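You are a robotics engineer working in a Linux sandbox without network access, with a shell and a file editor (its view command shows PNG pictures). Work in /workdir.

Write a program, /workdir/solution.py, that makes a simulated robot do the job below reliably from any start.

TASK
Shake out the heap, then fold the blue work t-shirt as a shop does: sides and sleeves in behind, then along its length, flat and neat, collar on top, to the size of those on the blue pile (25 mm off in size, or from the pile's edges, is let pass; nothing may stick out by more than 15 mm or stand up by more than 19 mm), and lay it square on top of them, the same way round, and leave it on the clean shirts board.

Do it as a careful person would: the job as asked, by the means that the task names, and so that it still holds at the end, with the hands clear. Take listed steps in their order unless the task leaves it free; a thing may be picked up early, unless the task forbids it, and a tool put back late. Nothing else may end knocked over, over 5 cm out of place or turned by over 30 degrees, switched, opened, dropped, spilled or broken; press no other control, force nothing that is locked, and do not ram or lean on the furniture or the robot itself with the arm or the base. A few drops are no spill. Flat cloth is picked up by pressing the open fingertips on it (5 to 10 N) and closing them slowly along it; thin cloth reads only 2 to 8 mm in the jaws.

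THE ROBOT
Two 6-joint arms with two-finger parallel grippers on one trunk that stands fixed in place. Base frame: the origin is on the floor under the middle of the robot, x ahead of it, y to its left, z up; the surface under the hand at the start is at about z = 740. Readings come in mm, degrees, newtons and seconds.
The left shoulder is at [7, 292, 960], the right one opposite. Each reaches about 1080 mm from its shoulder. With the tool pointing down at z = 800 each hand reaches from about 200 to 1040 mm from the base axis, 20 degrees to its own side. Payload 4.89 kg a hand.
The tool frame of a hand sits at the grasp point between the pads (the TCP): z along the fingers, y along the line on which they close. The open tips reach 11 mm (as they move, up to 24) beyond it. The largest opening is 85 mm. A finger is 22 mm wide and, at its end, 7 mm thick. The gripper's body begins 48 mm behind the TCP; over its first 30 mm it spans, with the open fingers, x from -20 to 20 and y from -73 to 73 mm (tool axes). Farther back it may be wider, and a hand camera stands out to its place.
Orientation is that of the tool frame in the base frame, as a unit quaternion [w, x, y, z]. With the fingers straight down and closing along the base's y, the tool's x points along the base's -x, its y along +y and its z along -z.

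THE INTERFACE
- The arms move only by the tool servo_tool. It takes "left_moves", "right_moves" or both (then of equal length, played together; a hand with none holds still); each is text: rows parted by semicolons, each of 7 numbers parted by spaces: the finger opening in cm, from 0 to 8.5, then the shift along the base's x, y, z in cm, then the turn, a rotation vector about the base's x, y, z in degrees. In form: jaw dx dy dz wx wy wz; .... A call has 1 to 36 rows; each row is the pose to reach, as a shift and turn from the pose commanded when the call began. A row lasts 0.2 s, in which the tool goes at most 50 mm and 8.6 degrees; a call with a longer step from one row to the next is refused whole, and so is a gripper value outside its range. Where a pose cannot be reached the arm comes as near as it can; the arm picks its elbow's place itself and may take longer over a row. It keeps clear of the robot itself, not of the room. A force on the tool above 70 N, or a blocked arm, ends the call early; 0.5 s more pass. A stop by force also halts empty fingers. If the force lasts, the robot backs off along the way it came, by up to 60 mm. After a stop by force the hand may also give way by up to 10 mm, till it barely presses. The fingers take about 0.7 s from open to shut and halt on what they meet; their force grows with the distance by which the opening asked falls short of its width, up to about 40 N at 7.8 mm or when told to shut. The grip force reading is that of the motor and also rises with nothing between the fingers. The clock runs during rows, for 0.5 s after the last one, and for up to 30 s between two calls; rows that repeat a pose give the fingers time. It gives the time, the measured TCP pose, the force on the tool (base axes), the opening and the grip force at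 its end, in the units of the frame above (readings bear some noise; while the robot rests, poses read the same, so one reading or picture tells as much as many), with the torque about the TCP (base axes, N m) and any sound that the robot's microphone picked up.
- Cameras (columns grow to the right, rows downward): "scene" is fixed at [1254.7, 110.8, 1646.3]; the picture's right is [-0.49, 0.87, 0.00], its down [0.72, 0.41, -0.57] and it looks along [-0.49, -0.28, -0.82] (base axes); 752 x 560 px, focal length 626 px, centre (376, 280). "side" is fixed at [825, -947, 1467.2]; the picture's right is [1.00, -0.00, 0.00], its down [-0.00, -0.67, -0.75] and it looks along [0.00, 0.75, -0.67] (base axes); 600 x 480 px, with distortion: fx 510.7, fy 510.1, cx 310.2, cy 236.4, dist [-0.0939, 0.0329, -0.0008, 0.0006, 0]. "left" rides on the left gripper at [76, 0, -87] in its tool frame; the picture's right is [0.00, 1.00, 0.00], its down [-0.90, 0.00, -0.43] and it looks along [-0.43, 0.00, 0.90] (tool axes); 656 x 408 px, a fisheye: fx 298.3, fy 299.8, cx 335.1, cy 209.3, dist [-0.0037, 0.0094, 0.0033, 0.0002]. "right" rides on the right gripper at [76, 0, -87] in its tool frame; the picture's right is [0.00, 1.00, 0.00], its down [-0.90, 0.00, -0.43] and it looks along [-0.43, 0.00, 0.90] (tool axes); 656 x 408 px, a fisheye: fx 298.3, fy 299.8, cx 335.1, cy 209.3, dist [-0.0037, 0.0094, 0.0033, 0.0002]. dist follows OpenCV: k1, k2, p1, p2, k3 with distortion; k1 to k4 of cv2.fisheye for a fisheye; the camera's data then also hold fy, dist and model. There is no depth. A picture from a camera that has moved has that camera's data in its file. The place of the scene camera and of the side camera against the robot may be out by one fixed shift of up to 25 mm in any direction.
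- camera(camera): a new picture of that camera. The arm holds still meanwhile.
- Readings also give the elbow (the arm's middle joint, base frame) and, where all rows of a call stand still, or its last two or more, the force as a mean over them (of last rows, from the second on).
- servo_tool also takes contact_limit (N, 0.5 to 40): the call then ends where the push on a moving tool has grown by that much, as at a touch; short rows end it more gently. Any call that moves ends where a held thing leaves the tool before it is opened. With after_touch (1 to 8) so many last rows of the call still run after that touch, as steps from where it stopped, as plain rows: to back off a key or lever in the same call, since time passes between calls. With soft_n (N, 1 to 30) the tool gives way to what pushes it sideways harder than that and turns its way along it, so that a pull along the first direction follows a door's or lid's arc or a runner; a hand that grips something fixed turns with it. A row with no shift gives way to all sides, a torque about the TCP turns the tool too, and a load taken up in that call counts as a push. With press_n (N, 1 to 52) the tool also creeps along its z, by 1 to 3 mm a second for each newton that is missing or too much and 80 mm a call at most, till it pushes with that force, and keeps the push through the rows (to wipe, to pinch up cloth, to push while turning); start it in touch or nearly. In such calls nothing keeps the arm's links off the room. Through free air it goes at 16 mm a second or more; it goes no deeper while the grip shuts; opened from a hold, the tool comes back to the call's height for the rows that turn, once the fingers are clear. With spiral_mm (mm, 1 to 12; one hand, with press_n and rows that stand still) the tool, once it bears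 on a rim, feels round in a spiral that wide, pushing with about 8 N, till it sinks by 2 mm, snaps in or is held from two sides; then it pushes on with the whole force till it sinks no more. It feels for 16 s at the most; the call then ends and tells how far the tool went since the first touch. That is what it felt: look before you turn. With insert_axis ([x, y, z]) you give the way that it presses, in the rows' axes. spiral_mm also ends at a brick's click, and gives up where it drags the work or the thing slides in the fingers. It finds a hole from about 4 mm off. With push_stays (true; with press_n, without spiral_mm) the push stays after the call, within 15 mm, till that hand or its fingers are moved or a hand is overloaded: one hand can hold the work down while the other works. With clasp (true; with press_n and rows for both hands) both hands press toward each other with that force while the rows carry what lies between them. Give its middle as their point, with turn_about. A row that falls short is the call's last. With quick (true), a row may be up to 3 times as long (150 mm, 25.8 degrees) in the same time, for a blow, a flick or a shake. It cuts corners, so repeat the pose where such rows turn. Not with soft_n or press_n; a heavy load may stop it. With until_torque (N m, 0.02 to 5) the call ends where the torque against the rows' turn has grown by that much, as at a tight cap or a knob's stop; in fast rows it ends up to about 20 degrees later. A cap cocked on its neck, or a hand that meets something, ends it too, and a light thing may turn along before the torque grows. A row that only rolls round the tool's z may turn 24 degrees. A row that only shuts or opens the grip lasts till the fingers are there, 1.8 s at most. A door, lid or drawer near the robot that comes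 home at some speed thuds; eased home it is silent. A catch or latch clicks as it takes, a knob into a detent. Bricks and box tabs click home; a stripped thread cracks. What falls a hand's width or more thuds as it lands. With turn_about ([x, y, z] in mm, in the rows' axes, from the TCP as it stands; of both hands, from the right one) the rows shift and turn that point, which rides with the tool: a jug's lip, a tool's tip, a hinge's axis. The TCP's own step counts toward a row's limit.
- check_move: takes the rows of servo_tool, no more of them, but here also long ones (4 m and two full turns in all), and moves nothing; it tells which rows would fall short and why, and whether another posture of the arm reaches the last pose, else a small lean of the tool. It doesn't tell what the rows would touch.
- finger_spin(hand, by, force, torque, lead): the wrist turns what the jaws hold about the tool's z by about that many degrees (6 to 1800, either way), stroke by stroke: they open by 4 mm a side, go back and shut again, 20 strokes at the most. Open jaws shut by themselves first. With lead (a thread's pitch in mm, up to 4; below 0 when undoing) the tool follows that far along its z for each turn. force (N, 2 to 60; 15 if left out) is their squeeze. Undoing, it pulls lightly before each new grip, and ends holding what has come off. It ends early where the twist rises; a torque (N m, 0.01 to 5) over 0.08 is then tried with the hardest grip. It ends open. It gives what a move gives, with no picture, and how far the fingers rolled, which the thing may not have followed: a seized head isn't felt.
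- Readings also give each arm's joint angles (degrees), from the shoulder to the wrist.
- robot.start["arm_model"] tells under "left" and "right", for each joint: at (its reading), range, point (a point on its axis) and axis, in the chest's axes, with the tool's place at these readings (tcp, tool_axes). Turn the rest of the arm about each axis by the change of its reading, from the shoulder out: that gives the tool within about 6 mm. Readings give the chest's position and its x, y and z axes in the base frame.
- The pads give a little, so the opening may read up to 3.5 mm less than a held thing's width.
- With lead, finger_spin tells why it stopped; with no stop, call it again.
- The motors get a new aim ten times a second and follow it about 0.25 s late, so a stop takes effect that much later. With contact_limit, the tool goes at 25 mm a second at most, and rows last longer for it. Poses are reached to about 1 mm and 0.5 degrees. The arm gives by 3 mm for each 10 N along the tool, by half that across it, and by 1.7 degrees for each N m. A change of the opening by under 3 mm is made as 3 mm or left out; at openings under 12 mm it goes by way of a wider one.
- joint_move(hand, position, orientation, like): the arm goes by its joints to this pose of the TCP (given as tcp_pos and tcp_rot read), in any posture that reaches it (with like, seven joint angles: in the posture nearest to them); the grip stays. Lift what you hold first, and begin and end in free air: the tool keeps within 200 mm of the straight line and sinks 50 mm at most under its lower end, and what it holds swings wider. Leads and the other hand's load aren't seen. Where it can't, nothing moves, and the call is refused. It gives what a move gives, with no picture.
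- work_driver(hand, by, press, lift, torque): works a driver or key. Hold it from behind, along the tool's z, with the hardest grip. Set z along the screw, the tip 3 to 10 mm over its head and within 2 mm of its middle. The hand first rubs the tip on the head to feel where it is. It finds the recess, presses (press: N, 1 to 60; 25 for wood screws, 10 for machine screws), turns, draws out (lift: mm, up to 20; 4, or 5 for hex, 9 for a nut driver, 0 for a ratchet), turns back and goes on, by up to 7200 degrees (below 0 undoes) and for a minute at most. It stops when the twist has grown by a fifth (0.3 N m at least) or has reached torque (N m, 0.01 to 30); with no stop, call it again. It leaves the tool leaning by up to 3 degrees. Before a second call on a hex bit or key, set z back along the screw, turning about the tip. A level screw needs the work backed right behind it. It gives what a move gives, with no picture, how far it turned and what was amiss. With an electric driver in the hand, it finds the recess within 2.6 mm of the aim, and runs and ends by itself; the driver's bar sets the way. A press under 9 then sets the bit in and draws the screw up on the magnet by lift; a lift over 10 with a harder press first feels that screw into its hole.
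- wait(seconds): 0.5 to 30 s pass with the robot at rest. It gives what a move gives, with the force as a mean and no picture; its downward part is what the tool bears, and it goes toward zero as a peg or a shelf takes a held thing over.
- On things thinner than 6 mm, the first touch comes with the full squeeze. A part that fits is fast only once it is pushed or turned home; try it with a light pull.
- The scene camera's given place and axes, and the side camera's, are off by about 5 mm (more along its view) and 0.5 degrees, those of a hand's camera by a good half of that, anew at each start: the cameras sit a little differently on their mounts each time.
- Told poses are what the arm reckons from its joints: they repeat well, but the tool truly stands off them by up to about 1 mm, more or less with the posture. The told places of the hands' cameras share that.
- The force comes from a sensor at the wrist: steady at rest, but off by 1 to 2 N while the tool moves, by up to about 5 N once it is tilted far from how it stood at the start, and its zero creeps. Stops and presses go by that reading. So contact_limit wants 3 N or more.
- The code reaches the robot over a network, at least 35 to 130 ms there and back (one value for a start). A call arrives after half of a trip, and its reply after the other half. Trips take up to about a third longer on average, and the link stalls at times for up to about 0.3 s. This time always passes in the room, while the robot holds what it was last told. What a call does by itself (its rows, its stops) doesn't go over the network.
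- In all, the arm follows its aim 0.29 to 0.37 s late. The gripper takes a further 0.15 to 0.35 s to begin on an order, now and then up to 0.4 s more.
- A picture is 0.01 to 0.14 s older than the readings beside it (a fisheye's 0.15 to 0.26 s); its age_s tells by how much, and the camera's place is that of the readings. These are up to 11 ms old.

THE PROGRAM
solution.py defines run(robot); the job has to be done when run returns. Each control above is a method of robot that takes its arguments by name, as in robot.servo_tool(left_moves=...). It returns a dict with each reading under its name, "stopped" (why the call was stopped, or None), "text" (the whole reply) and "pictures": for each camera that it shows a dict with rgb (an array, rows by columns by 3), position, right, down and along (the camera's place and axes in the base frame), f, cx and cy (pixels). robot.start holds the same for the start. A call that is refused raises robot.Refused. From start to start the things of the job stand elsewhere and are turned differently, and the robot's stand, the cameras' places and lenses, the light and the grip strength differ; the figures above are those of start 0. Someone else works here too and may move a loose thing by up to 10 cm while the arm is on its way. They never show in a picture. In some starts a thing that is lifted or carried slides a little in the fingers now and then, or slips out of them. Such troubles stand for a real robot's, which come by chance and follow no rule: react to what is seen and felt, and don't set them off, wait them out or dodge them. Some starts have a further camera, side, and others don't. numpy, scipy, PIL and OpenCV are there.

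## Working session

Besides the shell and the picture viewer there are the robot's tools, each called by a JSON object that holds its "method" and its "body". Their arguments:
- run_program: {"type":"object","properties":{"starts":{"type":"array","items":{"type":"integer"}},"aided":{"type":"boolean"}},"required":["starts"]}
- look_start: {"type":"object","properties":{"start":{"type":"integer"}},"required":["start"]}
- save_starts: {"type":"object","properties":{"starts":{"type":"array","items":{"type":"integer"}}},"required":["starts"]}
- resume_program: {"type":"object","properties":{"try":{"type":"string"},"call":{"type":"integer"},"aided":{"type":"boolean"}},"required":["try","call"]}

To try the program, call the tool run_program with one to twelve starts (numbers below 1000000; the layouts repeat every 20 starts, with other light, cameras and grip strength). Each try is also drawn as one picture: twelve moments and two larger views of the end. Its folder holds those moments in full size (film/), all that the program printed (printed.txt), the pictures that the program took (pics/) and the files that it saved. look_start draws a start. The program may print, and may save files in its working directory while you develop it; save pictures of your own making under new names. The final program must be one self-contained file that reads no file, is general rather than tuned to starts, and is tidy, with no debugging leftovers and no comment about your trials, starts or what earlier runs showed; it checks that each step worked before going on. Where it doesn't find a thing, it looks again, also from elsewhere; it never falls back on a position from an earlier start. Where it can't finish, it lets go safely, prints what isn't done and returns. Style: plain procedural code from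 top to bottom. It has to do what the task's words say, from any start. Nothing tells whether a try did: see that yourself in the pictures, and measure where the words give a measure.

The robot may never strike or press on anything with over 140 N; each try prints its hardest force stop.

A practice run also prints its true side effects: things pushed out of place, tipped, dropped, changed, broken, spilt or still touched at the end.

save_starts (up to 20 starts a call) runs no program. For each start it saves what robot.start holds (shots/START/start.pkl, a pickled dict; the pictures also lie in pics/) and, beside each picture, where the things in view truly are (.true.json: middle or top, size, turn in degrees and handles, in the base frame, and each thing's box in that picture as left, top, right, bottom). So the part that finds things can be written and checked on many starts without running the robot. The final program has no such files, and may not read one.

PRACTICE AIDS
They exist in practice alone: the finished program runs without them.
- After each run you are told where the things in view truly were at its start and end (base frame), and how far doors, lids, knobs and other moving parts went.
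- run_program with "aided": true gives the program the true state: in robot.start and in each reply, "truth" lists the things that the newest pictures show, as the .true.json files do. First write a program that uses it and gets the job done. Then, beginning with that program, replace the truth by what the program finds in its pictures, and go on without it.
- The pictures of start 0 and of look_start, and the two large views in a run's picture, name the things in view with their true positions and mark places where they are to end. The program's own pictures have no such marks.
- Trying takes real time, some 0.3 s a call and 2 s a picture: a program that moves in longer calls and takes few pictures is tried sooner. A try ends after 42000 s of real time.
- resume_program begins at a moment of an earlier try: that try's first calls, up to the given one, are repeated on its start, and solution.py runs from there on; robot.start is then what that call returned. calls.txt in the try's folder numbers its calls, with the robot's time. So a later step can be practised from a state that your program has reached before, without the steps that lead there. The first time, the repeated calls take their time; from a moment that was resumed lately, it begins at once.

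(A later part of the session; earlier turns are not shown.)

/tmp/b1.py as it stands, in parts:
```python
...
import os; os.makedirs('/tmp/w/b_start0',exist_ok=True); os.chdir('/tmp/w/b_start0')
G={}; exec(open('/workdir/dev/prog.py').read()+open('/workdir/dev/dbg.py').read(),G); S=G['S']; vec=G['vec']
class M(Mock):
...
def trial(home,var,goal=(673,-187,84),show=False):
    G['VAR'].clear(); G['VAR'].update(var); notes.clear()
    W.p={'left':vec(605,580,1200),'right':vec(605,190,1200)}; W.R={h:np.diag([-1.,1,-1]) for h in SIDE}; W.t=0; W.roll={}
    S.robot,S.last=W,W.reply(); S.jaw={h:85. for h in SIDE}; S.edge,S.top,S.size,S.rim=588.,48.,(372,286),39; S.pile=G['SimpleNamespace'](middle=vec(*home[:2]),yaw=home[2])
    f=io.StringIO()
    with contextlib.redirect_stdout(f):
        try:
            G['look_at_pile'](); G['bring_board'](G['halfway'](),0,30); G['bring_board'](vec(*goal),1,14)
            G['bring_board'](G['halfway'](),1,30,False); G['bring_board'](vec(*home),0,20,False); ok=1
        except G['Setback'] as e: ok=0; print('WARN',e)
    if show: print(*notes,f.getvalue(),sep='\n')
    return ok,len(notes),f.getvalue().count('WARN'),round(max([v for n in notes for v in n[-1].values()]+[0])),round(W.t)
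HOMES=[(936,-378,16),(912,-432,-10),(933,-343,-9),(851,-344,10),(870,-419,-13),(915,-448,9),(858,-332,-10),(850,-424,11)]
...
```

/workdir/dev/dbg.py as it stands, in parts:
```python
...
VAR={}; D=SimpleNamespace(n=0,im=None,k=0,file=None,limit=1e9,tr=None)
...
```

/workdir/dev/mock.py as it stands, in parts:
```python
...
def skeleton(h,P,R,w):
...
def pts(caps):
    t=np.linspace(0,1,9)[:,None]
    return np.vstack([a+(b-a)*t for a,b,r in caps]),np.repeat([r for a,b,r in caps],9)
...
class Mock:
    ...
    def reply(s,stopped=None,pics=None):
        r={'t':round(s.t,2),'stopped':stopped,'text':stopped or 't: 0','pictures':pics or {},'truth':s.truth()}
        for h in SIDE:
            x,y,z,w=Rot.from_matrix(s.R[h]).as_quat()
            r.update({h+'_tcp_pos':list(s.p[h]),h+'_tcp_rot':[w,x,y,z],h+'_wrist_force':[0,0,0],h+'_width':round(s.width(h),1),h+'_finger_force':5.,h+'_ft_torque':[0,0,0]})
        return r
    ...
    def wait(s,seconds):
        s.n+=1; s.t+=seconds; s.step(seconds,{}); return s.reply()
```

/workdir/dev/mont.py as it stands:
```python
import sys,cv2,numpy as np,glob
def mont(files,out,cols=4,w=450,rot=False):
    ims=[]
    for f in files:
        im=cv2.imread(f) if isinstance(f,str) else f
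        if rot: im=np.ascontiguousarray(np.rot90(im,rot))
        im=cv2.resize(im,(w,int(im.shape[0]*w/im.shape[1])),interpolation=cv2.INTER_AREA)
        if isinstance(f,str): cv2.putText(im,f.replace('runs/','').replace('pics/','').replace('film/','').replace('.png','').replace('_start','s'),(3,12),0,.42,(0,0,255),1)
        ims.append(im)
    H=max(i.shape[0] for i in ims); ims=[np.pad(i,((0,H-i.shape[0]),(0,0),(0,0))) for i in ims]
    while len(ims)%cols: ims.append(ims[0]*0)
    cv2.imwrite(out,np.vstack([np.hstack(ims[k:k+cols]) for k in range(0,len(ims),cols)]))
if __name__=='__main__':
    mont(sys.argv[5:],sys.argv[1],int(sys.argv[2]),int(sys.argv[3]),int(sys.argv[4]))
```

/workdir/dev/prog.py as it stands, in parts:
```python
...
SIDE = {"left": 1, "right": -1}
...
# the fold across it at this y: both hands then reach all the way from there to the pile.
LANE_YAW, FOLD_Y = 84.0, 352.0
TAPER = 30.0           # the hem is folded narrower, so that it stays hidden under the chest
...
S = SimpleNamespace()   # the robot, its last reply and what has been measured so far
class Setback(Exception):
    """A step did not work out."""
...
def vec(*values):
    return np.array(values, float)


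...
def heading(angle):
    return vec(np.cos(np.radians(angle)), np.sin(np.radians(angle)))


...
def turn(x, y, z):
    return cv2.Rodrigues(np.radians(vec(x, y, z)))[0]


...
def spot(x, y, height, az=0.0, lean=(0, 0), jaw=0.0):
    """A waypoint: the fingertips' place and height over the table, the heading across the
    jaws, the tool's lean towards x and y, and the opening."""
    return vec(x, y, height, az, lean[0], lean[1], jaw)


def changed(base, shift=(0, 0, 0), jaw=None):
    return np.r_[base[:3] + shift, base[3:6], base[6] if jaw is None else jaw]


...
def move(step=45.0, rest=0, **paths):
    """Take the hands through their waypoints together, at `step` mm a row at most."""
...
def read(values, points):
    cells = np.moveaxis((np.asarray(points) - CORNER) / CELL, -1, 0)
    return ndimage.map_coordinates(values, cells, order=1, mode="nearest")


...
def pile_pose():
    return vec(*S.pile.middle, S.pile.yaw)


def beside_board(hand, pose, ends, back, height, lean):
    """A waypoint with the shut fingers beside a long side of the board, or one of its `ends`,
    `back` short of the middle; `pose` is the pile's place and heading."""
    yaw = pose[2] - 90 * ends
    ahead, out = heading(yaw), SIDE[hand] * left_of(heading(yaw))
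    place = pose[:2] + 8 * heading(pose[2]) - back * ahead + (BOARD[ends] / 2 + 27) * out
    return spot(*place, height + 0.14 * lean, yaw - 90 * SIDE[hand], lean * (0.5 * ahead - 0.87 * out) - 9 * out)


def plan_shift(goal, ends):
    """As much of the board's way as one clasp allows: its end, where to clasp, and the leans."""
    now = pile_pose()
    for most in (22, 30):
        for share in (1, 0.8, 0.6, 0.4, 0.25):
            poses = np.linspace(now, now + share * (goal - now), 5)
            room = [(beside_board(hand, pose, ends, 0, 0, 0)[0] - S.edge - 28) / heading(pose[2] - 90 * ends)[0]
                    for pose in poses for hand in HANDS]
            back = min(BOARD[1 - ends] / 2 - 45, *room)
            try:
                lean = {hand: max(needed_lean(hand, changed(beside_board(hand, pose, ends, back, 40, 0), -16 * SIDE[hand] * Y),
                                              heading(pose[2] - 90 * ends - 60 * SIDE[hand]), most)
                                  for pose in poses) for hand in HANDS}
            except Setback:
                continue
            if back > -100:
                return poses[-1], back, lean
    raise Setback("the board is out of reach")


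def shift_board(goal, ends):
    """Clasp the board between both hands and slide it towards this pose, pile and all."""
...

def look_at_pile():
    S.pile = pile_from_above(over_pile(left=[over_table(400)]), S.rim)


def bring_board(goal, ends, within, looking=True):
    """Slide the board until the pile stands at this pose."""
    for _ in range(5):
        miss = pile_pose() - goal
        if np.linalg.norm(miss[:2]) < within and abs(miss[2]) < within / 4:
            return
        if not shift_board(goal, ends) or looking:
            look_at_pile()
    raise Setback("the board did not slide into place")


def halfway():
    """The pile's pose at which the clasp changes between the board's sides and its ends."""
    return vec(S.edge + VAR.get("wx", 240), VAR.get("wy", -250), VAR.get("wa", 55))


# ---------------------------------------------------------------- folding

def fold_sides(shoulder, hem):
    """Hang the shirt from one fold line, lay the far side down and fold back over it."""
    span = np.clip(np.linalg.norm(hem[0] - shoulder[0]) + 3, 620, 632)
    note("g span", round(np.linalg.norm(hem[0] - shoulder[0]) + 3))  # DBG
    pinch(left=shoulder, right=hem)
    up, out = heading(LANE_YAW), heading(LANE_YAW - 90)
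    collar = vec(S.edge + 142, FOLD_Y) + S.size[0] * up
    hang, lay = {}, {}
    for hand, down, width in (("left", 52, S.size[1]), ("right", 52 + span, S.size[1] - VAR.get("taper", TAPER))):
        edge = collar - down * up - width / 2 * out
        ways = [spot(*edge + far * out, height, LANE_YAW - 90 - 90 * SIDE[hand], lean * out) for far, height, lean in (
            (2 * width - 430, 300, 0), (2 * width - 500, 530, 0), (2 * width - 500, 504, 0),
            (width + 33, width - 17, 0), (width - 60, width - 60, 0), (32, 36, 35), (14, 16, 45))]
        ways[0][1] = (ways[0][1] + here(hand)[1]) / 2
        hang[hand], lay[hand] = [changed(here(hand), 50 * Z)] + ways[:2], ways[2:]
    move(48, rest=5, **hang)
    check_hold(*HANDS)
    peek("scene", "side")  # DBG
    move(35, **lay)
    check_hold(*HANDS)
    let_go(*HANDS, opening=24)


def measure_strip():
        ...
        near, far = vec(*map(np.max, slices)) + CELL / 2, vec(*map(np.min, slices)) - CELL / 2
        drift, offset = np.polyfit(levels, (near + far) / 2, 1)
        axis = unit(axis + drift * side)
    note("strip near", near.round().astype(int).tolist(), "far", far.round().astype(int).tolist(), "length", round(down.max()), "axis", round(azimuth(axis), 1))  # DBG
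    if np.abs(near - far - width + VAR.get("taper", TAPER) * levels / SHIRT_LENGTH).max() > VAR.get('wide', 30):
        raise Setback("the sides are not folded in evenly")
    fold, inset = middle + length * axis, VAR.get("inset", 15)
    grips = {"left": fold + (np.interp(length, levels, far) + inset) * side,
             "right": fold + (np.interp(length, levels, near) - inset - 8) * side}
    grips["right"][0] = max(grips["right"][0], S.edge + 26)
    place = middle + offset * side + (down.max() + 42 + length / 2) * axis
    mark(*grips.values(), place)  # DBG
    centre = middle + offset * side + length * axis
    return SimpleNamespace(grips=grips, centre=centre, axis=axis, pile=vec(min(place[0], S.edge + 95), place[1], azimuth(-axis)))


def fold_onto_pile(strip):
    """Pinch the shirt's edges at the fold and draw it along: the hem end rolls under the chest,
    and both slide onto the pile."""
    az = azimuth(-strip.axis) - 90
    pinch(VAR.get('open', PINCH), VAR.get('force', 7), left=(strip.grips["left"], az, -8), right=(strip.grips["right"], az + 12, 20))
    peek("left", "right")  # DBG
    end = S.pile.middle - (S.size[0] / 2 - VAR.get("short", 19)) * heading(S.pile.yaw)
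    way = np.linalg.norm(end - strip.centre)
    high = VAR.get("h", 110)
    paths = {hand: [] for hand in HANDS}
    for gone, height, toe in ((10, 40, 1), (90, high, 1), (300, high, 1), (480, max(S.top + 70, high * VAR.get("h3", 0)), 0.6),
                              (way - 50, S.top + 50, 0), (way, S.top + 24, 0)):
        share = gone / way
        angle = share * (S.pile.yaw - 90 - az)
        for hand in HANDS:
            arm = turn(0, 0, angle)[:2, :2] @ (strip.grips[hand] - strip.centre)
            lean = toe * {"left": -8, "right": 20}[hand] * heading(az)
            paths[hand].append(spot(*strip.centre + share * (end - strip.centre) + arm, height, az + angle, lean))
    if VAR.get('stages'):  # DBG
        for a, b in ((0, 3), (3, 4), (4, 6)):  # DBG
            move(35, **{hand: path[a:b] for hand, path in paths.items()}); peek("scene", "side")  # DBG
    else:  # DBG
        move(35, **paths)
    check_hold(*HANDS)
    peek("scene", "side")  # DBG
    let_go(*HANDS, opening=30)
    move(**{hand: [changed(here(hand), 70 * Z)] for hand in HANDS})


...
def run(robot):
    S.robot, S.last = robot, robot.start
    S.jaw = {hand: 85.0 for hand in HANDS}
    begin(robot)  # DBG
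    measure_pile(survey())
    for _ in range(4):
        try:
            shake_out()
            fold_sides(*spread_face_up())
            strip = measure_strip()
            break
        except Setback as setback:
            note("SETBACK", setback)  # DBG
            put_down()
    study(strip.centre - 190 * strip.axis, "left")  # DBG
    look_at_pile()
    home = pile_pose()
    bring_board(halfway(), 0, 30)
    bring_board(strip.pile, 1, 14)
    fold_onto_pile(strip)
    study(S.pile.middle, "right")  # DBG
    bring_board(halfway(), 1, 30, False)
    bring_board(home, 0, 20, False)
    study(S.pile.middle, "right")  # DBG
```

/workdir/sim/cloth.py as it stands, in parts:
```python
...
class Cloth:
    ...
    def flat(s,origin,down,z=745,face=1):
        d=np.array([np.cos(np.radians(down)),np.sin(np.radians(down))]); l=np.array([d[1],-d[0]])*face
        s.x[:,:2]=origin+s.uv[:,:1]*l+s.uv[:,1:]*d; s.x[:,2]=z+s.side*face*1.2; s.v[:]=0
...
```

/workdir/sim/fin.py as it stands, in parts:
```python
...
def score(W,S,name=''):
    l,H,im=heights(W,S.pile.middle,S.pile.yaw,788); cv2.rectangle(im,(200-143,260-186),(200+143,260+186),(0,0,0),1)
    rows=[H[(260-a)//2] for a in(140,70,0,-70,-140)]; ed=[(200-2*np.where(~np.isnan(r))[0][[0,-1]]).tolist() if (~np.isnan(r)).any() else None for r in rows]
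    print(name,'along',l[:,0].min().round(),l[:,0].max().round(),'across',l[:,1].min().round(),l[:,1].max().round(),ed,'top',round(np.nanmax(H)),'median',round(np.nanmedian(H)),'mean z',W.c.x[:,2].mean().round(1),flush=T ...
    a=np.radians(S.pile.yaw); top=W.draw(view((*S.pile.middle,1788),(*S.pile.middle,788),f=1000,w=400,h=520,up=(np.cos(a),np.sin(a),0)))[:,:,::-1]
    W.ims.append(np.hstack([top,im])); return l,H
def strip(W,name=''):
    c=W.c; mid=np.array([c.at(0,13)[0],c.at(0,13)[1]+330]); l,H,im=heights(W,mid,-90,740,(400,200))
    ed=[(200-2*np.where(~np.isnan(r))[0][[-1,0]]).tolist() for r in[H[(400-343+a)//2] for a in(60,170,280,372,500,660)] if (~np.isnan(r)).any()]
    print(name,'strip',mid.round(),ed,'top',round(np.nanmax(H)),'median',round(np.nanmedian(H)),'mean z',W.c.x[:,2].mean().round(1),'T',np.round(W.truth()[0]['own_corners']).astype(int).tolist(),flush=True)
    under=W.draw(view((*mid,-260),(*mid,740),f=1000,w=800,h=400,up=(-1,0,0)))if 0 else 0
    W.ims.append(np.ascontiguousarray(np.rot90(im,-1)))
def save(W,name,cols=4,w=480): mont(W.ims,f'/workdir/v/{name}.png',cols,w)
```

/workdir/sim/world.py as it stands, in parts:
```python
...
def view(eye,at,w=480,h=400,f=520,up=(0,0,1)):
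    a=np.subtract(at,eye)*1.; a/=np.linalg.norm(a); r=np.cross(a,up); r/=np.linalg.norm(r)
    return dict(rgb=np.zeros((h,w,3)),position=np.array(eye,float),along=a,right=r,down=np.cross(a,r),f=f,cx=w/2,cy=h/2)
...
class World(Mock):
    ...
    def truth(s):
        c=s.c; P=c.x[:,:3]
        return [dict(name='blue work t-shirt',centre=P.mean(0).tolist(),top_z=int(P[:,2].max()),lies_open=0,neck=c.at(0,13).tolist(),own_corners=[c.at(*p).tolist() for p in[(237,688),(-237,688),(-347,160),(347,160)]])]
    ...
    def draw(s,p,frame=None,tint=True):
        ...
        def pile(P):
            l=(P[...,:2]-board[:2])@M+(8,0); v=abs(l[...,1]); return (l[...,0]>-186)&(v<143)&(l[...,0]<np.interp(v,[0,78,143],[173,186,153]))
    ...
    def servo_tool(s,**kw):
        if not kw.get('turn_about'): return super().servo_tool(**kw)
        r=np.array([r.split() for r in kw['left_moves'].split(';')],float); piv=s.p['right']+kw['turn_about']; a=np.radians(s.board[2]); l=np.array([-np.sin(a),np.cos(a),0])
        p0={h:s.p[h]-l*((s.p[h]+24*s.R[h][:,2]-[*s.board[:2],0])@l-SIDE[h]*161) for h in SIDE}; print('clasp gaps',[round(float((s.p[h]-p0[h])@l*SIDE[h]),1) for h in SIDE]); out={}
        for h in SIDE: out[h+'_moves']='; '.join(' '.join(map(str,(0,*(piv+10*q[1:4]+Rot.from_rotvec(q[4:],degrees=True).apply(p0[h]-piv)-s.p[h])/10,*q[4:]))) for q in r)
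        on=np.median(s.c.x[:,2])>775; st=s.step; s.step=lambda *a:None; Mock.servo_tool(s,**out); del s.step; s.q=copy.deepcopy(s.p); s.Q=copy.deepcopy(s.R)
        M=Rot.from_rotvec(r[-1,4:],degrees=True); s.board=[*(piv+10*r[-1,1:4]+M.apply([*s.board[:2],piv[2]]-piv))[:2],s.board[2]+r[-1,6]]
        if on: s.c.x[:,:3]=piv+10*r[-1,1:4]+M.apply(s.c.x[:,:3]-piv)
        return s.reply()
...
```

```bash
cd /workdir; python3 - <<'E'
s=open('dev/prog.py').read()
def rep(a,b,n=1):
    global s
    assert s.count(a)==n,(s.count(a),a); s=s.replace(a,b)
def cut(a,b,new):
    global s
    i=s.index(a); j=s.index(b,i) if b else len(s); s=s[:i]+new+s[j:]
cut('def bring_board','# ---------------------------------------------------------------- folding','''def bring_board(goal, looking):
    """Slide the board until the pile stands at this pose. It is clasped by its sides while it
    points away from the robot, and by its ends while it lies across."""
    change = vec(S.edge + VAR.get("wx", 208), VAR.get("wy", -236), 60)
    across = goal[2] > change[2]
    for _ in range(8):
        miss = pile_pose() - goal
        if np.linalg.norm(miss[:2]) < 13 and abs(miss[2]) < 3:
            return
        ends = S.pile.yaw > change[2] + (-5 if across else 1.5)
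        if not shift_board(goal if ends == across else change, int(ends)) or looking:
            look_at_pile()
    raise Setback("the board did not slide into place")


''')
rep('''    bring_board(halfway(), 0, 30)
    bring_board(strip.pile, 1, 14)
''','''    bring_board(strip.pile, True)
''')
rep('''    bring_board(halfway(), 1, 30, False)
    bring_board(home, 0, 20, False)
''','''    bring_board(home, False)
''')
rep("    for most in (22, 30):\n        for share in (1, 0.8, 0.6, 0.4, 0.25):","    for most in (23, 30):\n        for share in (1, 0.85, 0.7, 0.55, 0.4, 0.25):")
rep("- 9 * out)","- 8 * out)")
open('dev/prog.py','w').write(s)
s=open('/tmp/b1.py').read()
s=s.replace("G['bring_board'](G['halfway'](),0,30); G['bring_board'](vec(*goal),1,14)","G['bring_board'](vec(*goal),True)").replace("G['bring_board'](G['halfway'](),1,30,False); G['bring_board'](vec(*home),0,20,False)","G['bring_board'](vec(*home),False)")
open('/tmp/b1.py','w').write(s)
E
cat > /tmp/b2.py <<'E'
exec(open('/tmp/b1.py').read().split("if __name__")[0])
GO=[(655,-175,81),(683,-200,88),(660,-200,86),(683,-170,82),(673,-187,84)]
for wx,wy in itertools.product((200,208,216),(-230,-242)):
    r=np.array([trial(h,dict(wx=wx,wy=wy),g) for h,g in zip(HOMES*2,GO*4)]); print(wx,wy,'ok',r[:,0].sum(),'legs',r[:,1].tolist(),'warn',r[:,2].tolist(),'lean',r[:,3].max(),'t',r[:,4].mean(),flush=True)
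trial(HOMES[1],{},show=True)
E
time python3 /tmp/b2.py
```

```text
200 -230 ok 16 legs [8, 6, 6, 4, 6, 8, 4, 4, 6, 6, 8, 4, 6, 6, 4, 6] warn [0, 0, 0, 0, 0, 0, 0, 0, 0, 0, 0, 0, 0, 0, 0, 0] lean 22 t 54.75
200 -242 ok 16 legs [8, 6, 6, 4, 6, 8, 4, 4, 6, 6, 8, 4, 6, 6, 4, 6] warn [0, 0, 0, 0, 0, 0, 0, 0, 0, 0, 0, 0, 0, 0, 0, 0] lean 22 t 54.75
208 -230 ok 16 legs [6, 6, 6, 4, 6, 8, 4, 4, 4, 6, 8, 4, 6, 6, 4, 6] warn [0, 0, 0, 0, 0, 0, 0, 0, 0, 0, 0, 0, 0, 0, 0, 0] lean 23 t 53.1875
208 -242 ok 16 legs [6, 6, 6, 4, 6, 8, 4, 4, 4, 6, 8, 4, 6, 6, 4, 6] warn [0, 0, 0, 0, 0, 0, 0, 0, 0, 0, 0, 0, 0, 0, 0, 0] lean 23 t 53.125
216 -230 ok 16 legs [6, 6, 6, 4, 6, 8, 4, 4, 4, 6, 8, 4, 6, 6, 4, 6] warn [0, 0, 0, 0, 0, 0, 0, 0, 0, 0, 0, 0, 0, 0, 0, 0] lean 21 t 53.6875
216 -242 ok 16 legs [6, 6, 8, 4, 6, 8, 4, 6, 4, 6, 8, 4, 8, 6, 4, 6] warn [0, 0, 0, 0, 0, 0, 0, 0, 0, 0, 0, 0, 0, 0, 0, 0] lean 21 t 56.375
('shift', array([ 912., -432.,  -10.]), array([ 831., -295.,   39.]), 0, 141, {'left': 21.203125, 'right': 0.0})
('shift', array([ 831., -295.,   39.]), array([ 796., -236.,   60.]), 0, 61, {'left': 0.0, 'right': 0.0})
('shift', array([ 796., -236.,   60.]), array([ 673., -187.,   84.]), 1, 35, {'left': 14.5546875, 'right': 0.0})
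('shift', array([ 673., -187.,   84.]), array([ 796., -236.,   60.]), 1, 35, {'left': 14.5546875, 'right': 0.0})
('shift', array([ 796., -236.,   60.]), array([ 895., -403.,    0.]), 0, 61, {'left': 22.8203125, 'right': 0.0})
('shift', array([ 895., -403.,    0.]), array([ 912., -432.,  -10.]), 0, 150, {'left': 18.6875, 'right': 0.0})

real	0m34.069s
user	0m34.109s
sys	0m0.125s
```

```bash
cd /workdir; python3 - <<'E'
s=open('sim/world.py').read()
a=s.index("        r=np.array([r.split() for r in kw['left_moves'].split(';')],float); piv="); b=s.index("        for h in SIDE: out[h+'_moves']")
s=s[:a]+"""        r=np.array([r.split() for r in kw['left_moves'].split(';')],float); piv=s.p['right']+kw['turn_about']; T={h:s.p[h]+24*s.R[h][:,2] for h in SIDE}; l=T['left']-T['right']; l[2]=0; half=161 if np.linalg.norm(l)<400 else 206; l/=np.linalg.norm(l)
        p0={h:s.p[h]-l*((T[h]-[*s.board[:2],0])@l-SIDE[h]*half) for h in SIDE}; print('clasp gaps',[round(float((s.p[h]-p0[h])@l*SIDE[h]),1) for h in SIDE]); out={}
"""+s[b:]
open('sim/world.py','w').write(s)
E
cat > sim/part.py <<'E'
"""part.py layout cfg VAR: from a flat shirt, with vision"""
import sys; sys.path.insert(0,'/workdir/sim'); from fin import *; from cfg import CFG; import glob
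k=int(sys.argv[1]); tag=os.environ.get('TAG','p'); d=f'/tmp/w/{tag}_start{k}'; os.system(f'rm -rf {d}'); os.makedirs(d); os.chdir(d); t0=time.time()
W=World(k,**CFG[sys.argv[2]]); W.c.x[:,:2]+=(0,-20)
G={}; exec(open('/workdir/dev/prog.py').read()+open('/workdir/dev/dbg.py').read(),G); S=G['S']
var=eval(sys.argv[3]) if len(sys.argv)>3 else {}; G['variant']=lambda k:{'limit':300,'study':0,**var}; W.ims=[]
G['peek']=lambda *c:W.ims.append(np.hstack([W.draw(v)[:,:,::-1] for v in (view((725,150,2400),(725,150,740),f=760,w=560,h=240,up=(1,0,0)),view((-900,150,1100),(725,150,880),f=760,w=560,h=240))])) if 'scene' in c else 0
lay=G['lay_from_side']
def skip(*a): G['lay_from_side']=lay
def cheat(): W.c.flat((850,S.hem_y+670),-90,face=var.get('face',1)); W.still=0; W.wait(.5)
G['lay_from_side']=skip; G['shake_out']=cheat; ms=G['measure_strip']; fo=G['fold_onto_pile']
def ms2():
    print('strip top',W.c.x[:,2].max().round(),np.round(W.truth()[0]['own_corners']).astype(int).tolist()); np.save(f'/tmp/w/{tag}_strip.npy',W.c.x); G['peek']('scene'); return ms()
def fo2(s):
    W.catch=var.get('catch',9); fo(s); W.wait(.6); a=np.radians(W.board[2]); score(W,G['SimpleNamespace'](pile=G['SimpleNamespace'](middle=np.array(W.board[:2])-8*np.array([np.cos(a),np.sin(a)]),yaw=W.board[2])),f'{tag} {var} {time.time()-t0:.0f}s'); cv2.imwrite(f'/tmp/w/{tag}_end.png',W.ims.pop())
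G['measure_strip']=ms2; G['fold_onto_pile']=fo2
G['run'](W); print('t',round(W.t),'board',np.round(W.board)); save(W,tag,2,900)
E
(TAG=p1 python3 sim/part.py 0 a "dict(stages=1)" > /tmp/p1.log 2>&1 &  TAG=p2 python3 sim/part.py 11 a "dict(taper=0,catch=1,face=-1)" > /tmp/p2.log 2>&1; wait); cat /tmp/p1.log /tmp/p2.log; grep -v '^ *[0-9]* \[' /tmp/w/p1_start0/log.txt | cut -c1-420 | grep -v ' T '
```

```text
strip top 766.0 [[655, 57, 741], [746, 45, 741], [683, 569, 741], [796, 564, 744]]
clasp gaps [16.2, 15.8]
clasp gaps [18.6, 13.4]
WARN call 36 of 12 rows {('right', 'arms1-4'): (18, 8)} {'left': [855.0, 331.0, 768.0], 'right': [613.0, 353.0, 769.0]}
WARN call 39 of 13 rows {('right', 'arms1-4'): (18, 1), ('right', 'arms0-4'): (18, 7)} {'left': [825.0, 32.0, 874.0], 'right': [583.0, 56.0, 873.0]}
p1 {'stages': 1} 63s along -176.0 196.0 across -128.0 172.0 [[166, -118], [164, -116], [156, -120], [150, -124], [144, -118]] top 51 median 13 mean z 797.9
clasp gaps [18.4, 13.6]
clasp gaps [16.3, 15.7]
t 94 board [ 945. -379.   14.]
strip top 764.0 [[604, 63, 741], [776, 38, 741], [694, 577, 743], [808, 566, 744]]
clasp gaps [16.0, 16.0]
clasp gaps [18.1, 13.9]
WARN call 46 of 12 rows {('right', 'arms1-4'): (12, 8)} {'left': [860.0, 330.0, 768.0], 'right': [606.0, 357.0, 769.0]}
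WARN call 49 of 27 rows {('right', 'arms1-4'): (15, 2), ('right', 'arms0-4'): (6, 8)} {'left': [769.0, -357.0, 840.0], 'right': [538.0, -342.0, 847.0]}
p2 {'taper': 0, 'catch': 1, 'face': -1} 84s along -177.0 194.0 across -139.0 180.0 [[166, -112], [168, -128], [170, -134], [180, -136], [158, -130]] top 44 median 10 mean z 794.6
clasp gaps [18.2, 13.8]
clasp gaps [16.6, 15.4]
t 112 board [ 864. -340.    1.]
      p1_start0 {'limit': 300, 'study': 0, 'stages': 1} 13:23:31
  2 photo right
  4 photo right
  6 photo right
      pile 40.0 [ 942.4 -378.8] 14.0 392 292
      pile 40.0 [ 941.  -378.2] 14.0 393 292
      pile 48.59928198580811 [ 939.9 -380.3] 14.0 385 287
      pile 48.59928198580811 [ 940.2 -380. ] 14.0 386 286
      pile 47.26386841118663 [ 939.9 -380. ] 14.0 386 287
      edge 585.0 top 56.26386841118663 clear -173.21771665979628
  8 photo left
  9 photo right
      collar [851. 580. -90.] error 0.52
      hem corner [ 615. -108.] [ 615. -108.] hem 0 side 90 from collar 727 flaw 0
      g span 623
 17 photo left
 18 photo right
      collar [761. 728. -95.] error 0.91
      strip near [135, 136, 134, 130, 134, 132, 131, 131, 130, 128, 130, 126, 127, 128, 124, 127, 126, 122, 125, 124, 125, 123, 124, 125, 124, 125, 126, 126, 125, 126, 127, 126, 127, 128, 129, 127, 131, 129, 130, 131] far [-149, -143, -145, -146, -141, -147, -143, -145, -146, -143, -147, -146, -145, -149, -143, -145, -146, -143, -147, -143, -145, -141, -145, -144, -141, -144, -141, -142, -144, -141, -145, -141, -143,
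 20 photo right
      pile 47.26386841118663 [ 939.9 -380. ] 14.0 386 287
      shift [ 940. -380.   14.] [ 793. -236.   60.] 0 61 {'left': 20.484375, 'right': 0.0}
 27 photo right
      pile 47.26386841118663 [ 792.5 -235.9] 60.0 387 289
      shift [ 793. -236.   60.] [ 677. -183.   84.] 1 43 {'left': 8.8046875, 'right': 0.0}
 34 photo right
      pile 47.26386841118663 [ 677.2 -183.7] 84.2 388 289
      shift [ 677. -184.   84.] [ 793. -236.   60.] 1 43 {'left': 8.984375, 'right': 0.0}
      shift [ 793. -236.   60.] [ 940. -380.   14.] 0 61 {'left': 20.484375, 'right': 0.0}
      end 13:24:34 cpu 62.5
```

```bash
cd /workdir; python3 dev/mont.py v/m.png 2 900 0 /tmp/w/p1_end.png /tmp/w/p2_end.png
```

```text
(no output)
```

View /workdir/v/p1.png

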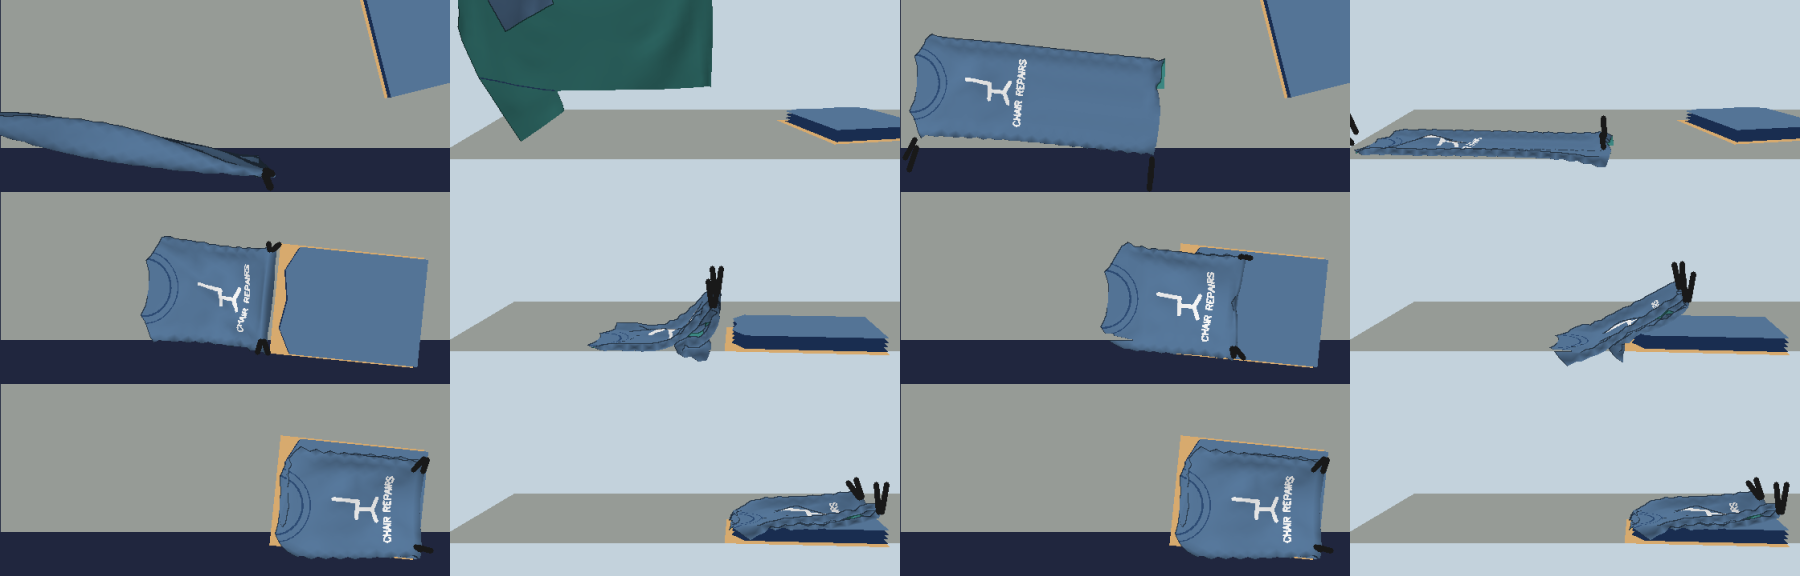

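View /workdir/v/m.png

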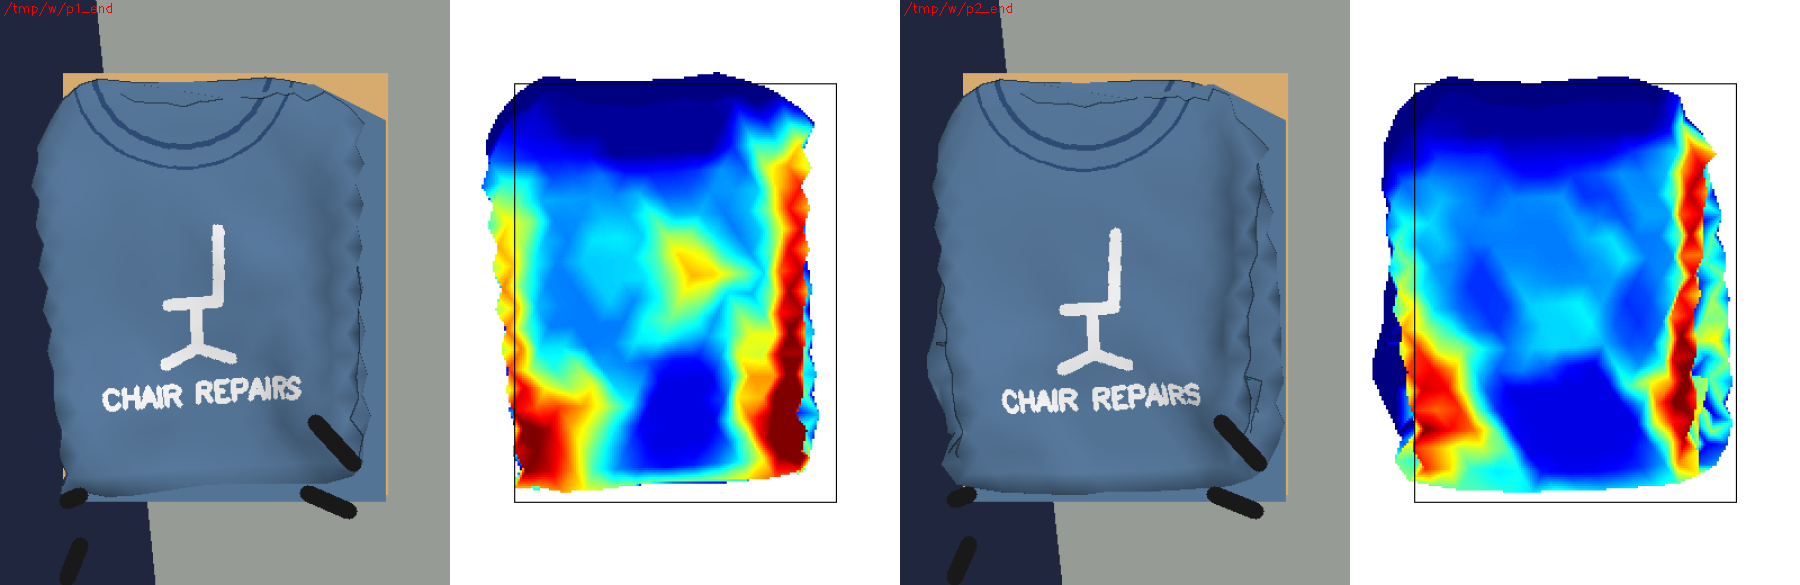

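```bash
cd /workdir; python3 - <<'E'
s=open('dev/prog.py').read()
def rep(a,b,n=1):
    global s
    assert s.count(a)==n,(s.count(a),a); s=s.replace(a,b)
def cut(a,b,new):
    global s
    i=s.index(a); j=s.index(b,i) if b else len(s); s=s[:i]+new+s[j:]
rep("LANE_YAW, FOLD_Y = 84.0, 352.0","LANE_YAW, FOLD_Y = 83.0, 350.0")
rep("vec(S.edge + 142, FOLD_Y)","vec(S.edge + 168, FOLD_Y)")
rep("(down.max() + 42 + length / 2) * axis","(down.max() + 46 + length / 2) * axis")
rep("min(place[0], S.edge + 95)","min(place[0], S.edge + 115)")
rep('''def look_at_pile():''','''def nudge_board(distance):
    """Push the board from its fold end alone, so that no finger is in the way at the other."""
    ahead = np.r_[heading(S.pile.yaw), 0]
    way = beside_board("right", pile_pose(), 1, 0, 2.7, 0)
    move(70, right=[changed(way, up * Z) for up in (170, S.top + 12)])
    move(20, right=[way, changed(way, 16 * ahead), changed(way, (16 + distance) * ahead)])
    move(right=[changed(way, (distance + 4) * ahead + up * Z) for up in (1, 25, 170)])
    look_at_pile()


def look_at_pile():''')
rep('''    fold_onto_pile(strip)
''','''    nudge_board(24)
    fold_onto_pile(strip)
''')
cut("    for gone, height, toe in ((10","    if VAR.get('stages')",'''    for gone, height, toe in ((10, 40, 1), (90, high, 1), (300, high, 0.7), (460, max(S.top + 70, high * VAR.get("h3", 0)), 0.3),
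                              (way - 50, S.top + 50, 0), (way, S.top + 26, 0)):
        share = gone / way
        angle = share * (S.pile.yaw - 90 - az)
        for hand, twist, lean in (("left", 0, -8 * toe * heading(az)),
                                  ("right", 19, VAR.get("rt", 20) * toe * heading(az) - min(gone / 3, VAR.get("rl", 25)) * strip.axis)):
            arm = turn(0, 0, angle)[:2, :2] @ (strip.grips[hand] - strip.centre)
            paths[hand].append(spot(*strip.centre + share * (end - strip.centre) + arm, height, az + twist + angle, lean))
''')
rep('az + 12, 20))','az + 19, 20))')
rep("- inset - 8) * side","- inset - 12) * side")
open('dev/prog.py','w').write(s)
E
cat > /tmp/b3.py <<'E'
exec(open('/tmp/b1.py').read().split("if __name__")[0])
import mock
G['pinch0']=G['pinch']; G['peek']=lambda *a:None
def clear():
    P={h:pts(skeleton(h,W.p[h],W.R[h],W.w[h])[4]) for h in SIDE}; D=np.linalg.norm(P['left'][0][:,None]-P['right'][0][None],axis=2)-P['left'][1][:,None]-P['right'][1][None]
    return round(D.min())
rec=[]
def step(dt,kw):
    if dt<.3: rec.append(clear())
W.step=step
lg=[]
G['log']=lambda *a:lg.append([np.round(G['here'](h)[:6]).astype(int).tolist() for h in SIDE])
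for var in (dict(),dict(rt=10),dict(rt=0),dict(rt=10,rl=35),dict(h=200,h3=.8),dict(h=330,h3=.7)):
    G['VAR'].clear(); G['VAR'].update(var); rec.clear(); lg.clear()
    W.p={'left':vec(605,400,1200),'right':vec(700,-190,1200)}; W.R={'left':np.diag([-1.,1,-1]),'right':G['turn'](0,0,90)@np.diag([-1.,1,-1])}; W.roll={}
    S.robot,S.last=W,W.reply(); S.jaw={h:85. for h in SIDE}; S.edge,S.top,S.size,S.rim=588.,48.,(372,286),39
    up=G['heading'](83); out=G['heading'](-7); c=vec(758,350); S.pile=G['SimpleNamespace'](middle=c-522*up,yaw=83)
    st=G['SimpleNamespace'](grips={'left':c+118*out,'right':c-106*out},centre=c,axis=-up)
    G['fold_onto_pile'](st); print(var,rec); print(lg[0],lg[3])
E
python3 /tmp/b3.py
```

```text
WARN call 1 of 13 rows {('right', 'arms1-4'): (21, 9)} {'left': [878.0, 335.0, 768.0], 'right': [644.0, 361.0, 769.0]}
WARN call 4 of 24 rows {('right', 'arms1-4'): (20, 0)} {'left': [781.0, -337.0, 833.0], 'right': [568.0, -331.0, 836.0]}
{} [422, 358, 297, 241, 184, 128, 86, 68, 65, 21, 29, 33, 35, 34, 35, 34, 35, 34, 35, 34, 35, 35, 35, 34, 34, 34, 20, 35, 33, 43, 62, 78, 94, 111, 127, 126, 125, 119, 112, 105, 98, 91, 87, 83, 79, 77, 75, 75, 77, 82, 82, 82, 80, 80, 80, 80]
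[[875, 336, 4, -7, -8, 1], [653, 363, 7, 12, 21, 5]] [[791, -348, 74, -7, 27, -28], [569, -321, 74, 12, 3, 25]]
WARN call 7 of 13 rows {('right', 'arms1-4'): (21, 9)} {'left': [878.0, 335.0, 768.0], 'right': [644.0, 361.0, 769.0]}
{'rt': 10} [422, 358, 297, 241, 184, 128, 86, 68, 65, 21, 29, 33, 35, 34, 35, 34, 35, 34, 35, 34, 35, 35, 35, 34, 34, 34, 31, 34, 42, 72, 82, 98, 104, 104, 104, 104, 105, 106, 103, 99, 95, 91, 86, 82, 79, 77, 75, 74, 75, 77, 82, 82, 82, 80, 80, 80, 80]
[[875, 336, 4, -7, -8, 1], [653, 363, 7, 12, 21, 5]] [[791, -348, 74, -7, 27, -28], [569, -321, 74, 12, 3, 25]]
WARN call 13 of 13 rows {('right', 'arms1-4'): (21, 9)} {'left': [878.0, 335.0, 768.0], 'right': [644.0, 361.0, 769.0]}
{'rt': 0} [422, 358, 297, 241, 184, 128, 86, 68, 65, 21, 29, 33, 35, 34, 35, 34, 35, 34, 35, 34, 35, 35, 35, 34, 34, 34, 35, 46, 58, 41, 40, 54, 72, 74, 76, 79, 81, 84, 87, 88, 87, 86, 83, 80, 78, 75, 74, 73, 73, 75, 77, 82, 82, 82, 80, 80, 80, 80]
[[875, 336, 4, -7, -8, 1], [653, 363, 7, 12, 21, 5]] [[791, -348, 74, -7, 27, -28], [569, -321, 74, 12, 3, 25]]
WARN call 19 of 13 rows {('right', 'arms1-4'): (21, 9)} {'left': [878.0, 335.0, 768.0], 'right': [644.0, 361.0, 769.0]}
{'rt': 10, 'rl': 35} [422, 358, 297, 241, 184, 128, 86, 68, 65, 21, 29, 33, 35, 34, 35, 34, 35, 34, 35, 34, 35, 35, 35, 34, 34, 34, 31, 34, 49, 75, 91, 114, 119, 121, 121, 120, 119, 117, 114, 109, 103, 98, 93, 90, 87, 85, 84, 83, 83, 86, 87, 86, 84, 84, 87, 87, 87]
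[[875, 336, 4, -7, -8, 1], [653, 363, 7, 12, 21, 5]] [[791, -348, 74, -7, 27, -28], [569, -321, 74, 12, 4, 35]]
WARN call 25 of 13 rows {('right', 'arms1-4'): (21, 9)} {'left': [878.0, 335.0, 768.0], 'right': [644.0, 361.0, 769.0]}
WARN call 28 of 26 rows {('right', 'arms1-4'): (20, 0), ('right', 'arms0-4'): (22, 3)} {'left': [781.0, -337.0, 833.0], 'right': [568.0, -331.0, 836.0]}
{'h': 200, 'h3': 0.8} [422, 358, 297, 241, 184, 128, 86, 68, 65, 21, 29, 33, 35, 34, 35, 34, 35, 34, 35, 34, 35, 35, 35, 34, 34, 34, 20, 29, 25, 22, 25, 35, 50, 67, 83, 99, 117, 119, 113, 107, 102, 98, 95, 90, 86, 82, 79, 77, 75, 75, 77, 82, 82, 82, 80, 80, 80, 80]
[[875, 336, 4, -7, -8, 1], [653, 363, 7, 12, 21, 5]] [[791, -348, 74, -7, 27, -28], [569, -321, 74, 12, 3, 25]]
WARN call 31 of 13 rows {('right', 'arms1-4'): (21, 9)} {'left': [878.0, 335.0, 768.0], 'right': [644.0, 361.0, 769.0]}
WARN call 34 of 31 rows {('right', 'arms1-4'): (20, 0), ('right', 'arms0-4'): (15, 4), ('right', 'arms0-3'): (14, 6)} {'left': [781.0, -337.0, 833.0], 'right': [568.0, -331.0, 836.0]}
{'h': 330, 'h3': 0.7} [422, 358, 297, 241, 184, 128, 86, 68, 65, 21, 29, 33, 35, 34, 35, 34, 35, 34, 35, 34, 35, 35, 35, 34, 34, 34, 20, 20, 23, 16, 15, 15, 14, 29, 48, 67, 87, 94, 90, 87, 85, 83, 85, 86, 86, 87, 88, 86, 84, 82, 80, 78, 76, 75, 75, 77, 82, 82, 82, 80, 80, 80, 80]
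[[875, 336, 4, -7, -8, 1], [653, 363, 7, 12, 21, 5]] [[791, -348, 74, -7, 27, -28], [569, -321, 74, 12, 3, 25]]
```

```bash
cd /workdir; sed -i 's/VAR.get("rt", 20)/10/; s/VAR.get("rl", 25)/30/' dev/prog.py; python3 - <<'E'
s=open('/workdir/sim/part.py').read()
s=s.replace("G['measure_strip']=ms2;","nb=G['nudge_board']\ndef nb2(d):\n    a=np.radians(W.board[2]); W.board[0]+=d*np.cos(a); W.board[1]+=d*np.sin(a); nb(d)\nG['nudge_board']=nb2; G['measure_strip']=ms2;")
open('/workdir/sim/part.py','w').write(s)
E
(TAG=p1 python3 sim/part.py 0 a "dict(stages=1)" > /tmp/p1.log 2>&1 &  TAG=p2 python3 sim/part.py 11 a "dict(catch=1)" > /tmp/p2.log 2>&1; wait; TAG=p3 python3 sim/part.py 11 a "dict(catch=1,h=200,h3=.8)" > /tmp/p3.log 2>&1 &  TAG=p4 python3 sim/part.py 11 a "dict(h=75,taper=50)" > /tmp/p4.log 2>&1; wait); cat /tmp/p[1234].log | grep -v clasp;  python3 dev/mont.py v/m.png 2 800 0 /tmp/w/p[1234]_end.png
```

```text
strip top 763.0 [[677, 56, 741], [765, 41, 741], [705, 565, 741], [840, 568, 744]]
WARN call 41 of 12 rows {('right', 'arms1-4'): (20, 8)} {'left': [880.0, 328.0, 768.0], 'right': [645.0, 352.0, 769.0]}
WARN call 44 of 13 rows {('right', 'arms1-4'): (28, 0)} {'left': [845.0, 30.0, 874.0], 'right': [615.0, 44.0, 871.0]}
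p1 {'stages': 1} 54s along -190.0 196.0 across -131.0 182.0 [[162, -96], [180, -94], [172, -106], [162, -118], [152, -128]] top 46 median 12 mean z 796.1
t 101 board [ 946. -379.   14.]
strip top 776.0 [[678, 54, 741], [763, 39, 741], [729, 555, 741], [827, 557, 744]]
WARN call 41 of 12 rows {('right', 'arms1-4'): (20, 8)} {'left': [877.0, 328.0, 768.0], 'right': [645.0, 351.0, 769.0]}
WARN call 44 of 26 rows {('right', 'arms1-4'): (29, 0)} {'left': [787.0, -341.0, 842.0], 'right': [576.0, -340.0, 845.0]}
p2 {'catch': 1} 52s along -181.0 191.0 across -136.0 181.0 [[164, -104], [170, -100], [160, -106], [148, -132], [136, -128]] top 44 median 16 mean z 798.7
t 100 board [ 864. -339.    1.]
strip top 776.0 [[678, 54, 741], [763, 39, 741], [729, 555, 741], [827, 557, 744]]
WARN call 41 of 12 rows {('right', 'arms1-4'): (20, 8)} {'left': [877.0, 328.0, 768.0], 'right': [645.0, 351.0, 769.0]}
WARN call 44 of 28 rows {('right', 'arms1-4'): (29, 0)} {'left': [787.0, -341.0, 842.0], 'right': [576.0, -340.0, 845.0]}
p3 {'catch': 1, 'h': 200, 'h3': 0.8} 42s along -188.0 194.0 across -127.0 185.0 [[172, -106], [182, -104], [170, -122], [158, -122], [154, -124]] top 44 median 14 mean z 797.1
t 100 board [ 864. -339.    1.]
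strip top 766.0 [[682, 72, 741], [743, 50, 741], [723, 553, 741], [831, 578, 744]]
WARN call 41 of 12 rows {('right', 'arms1-4'): (27, 8)} {'left': [873.0, 316.0, 768.0], 'right': [645.0, 337.0, 769.0]}
WARN call 44 of 25 rows {('right', 'arms1-4'): (27, 1)} {'left': [788.0, -338.0, 843.0], 'right': [582.0, -339.0, 845.0]}
p4 {'h': 75, 'taper': 50} 51s along -179.0 199.0 across -122.0 169.0 [[168, -106], [168, -104], [160, -106], [150, -110], [144, -118]] top 45 median 13 mean z 796.7
t 99 board [ 864. -340.    1.]
```

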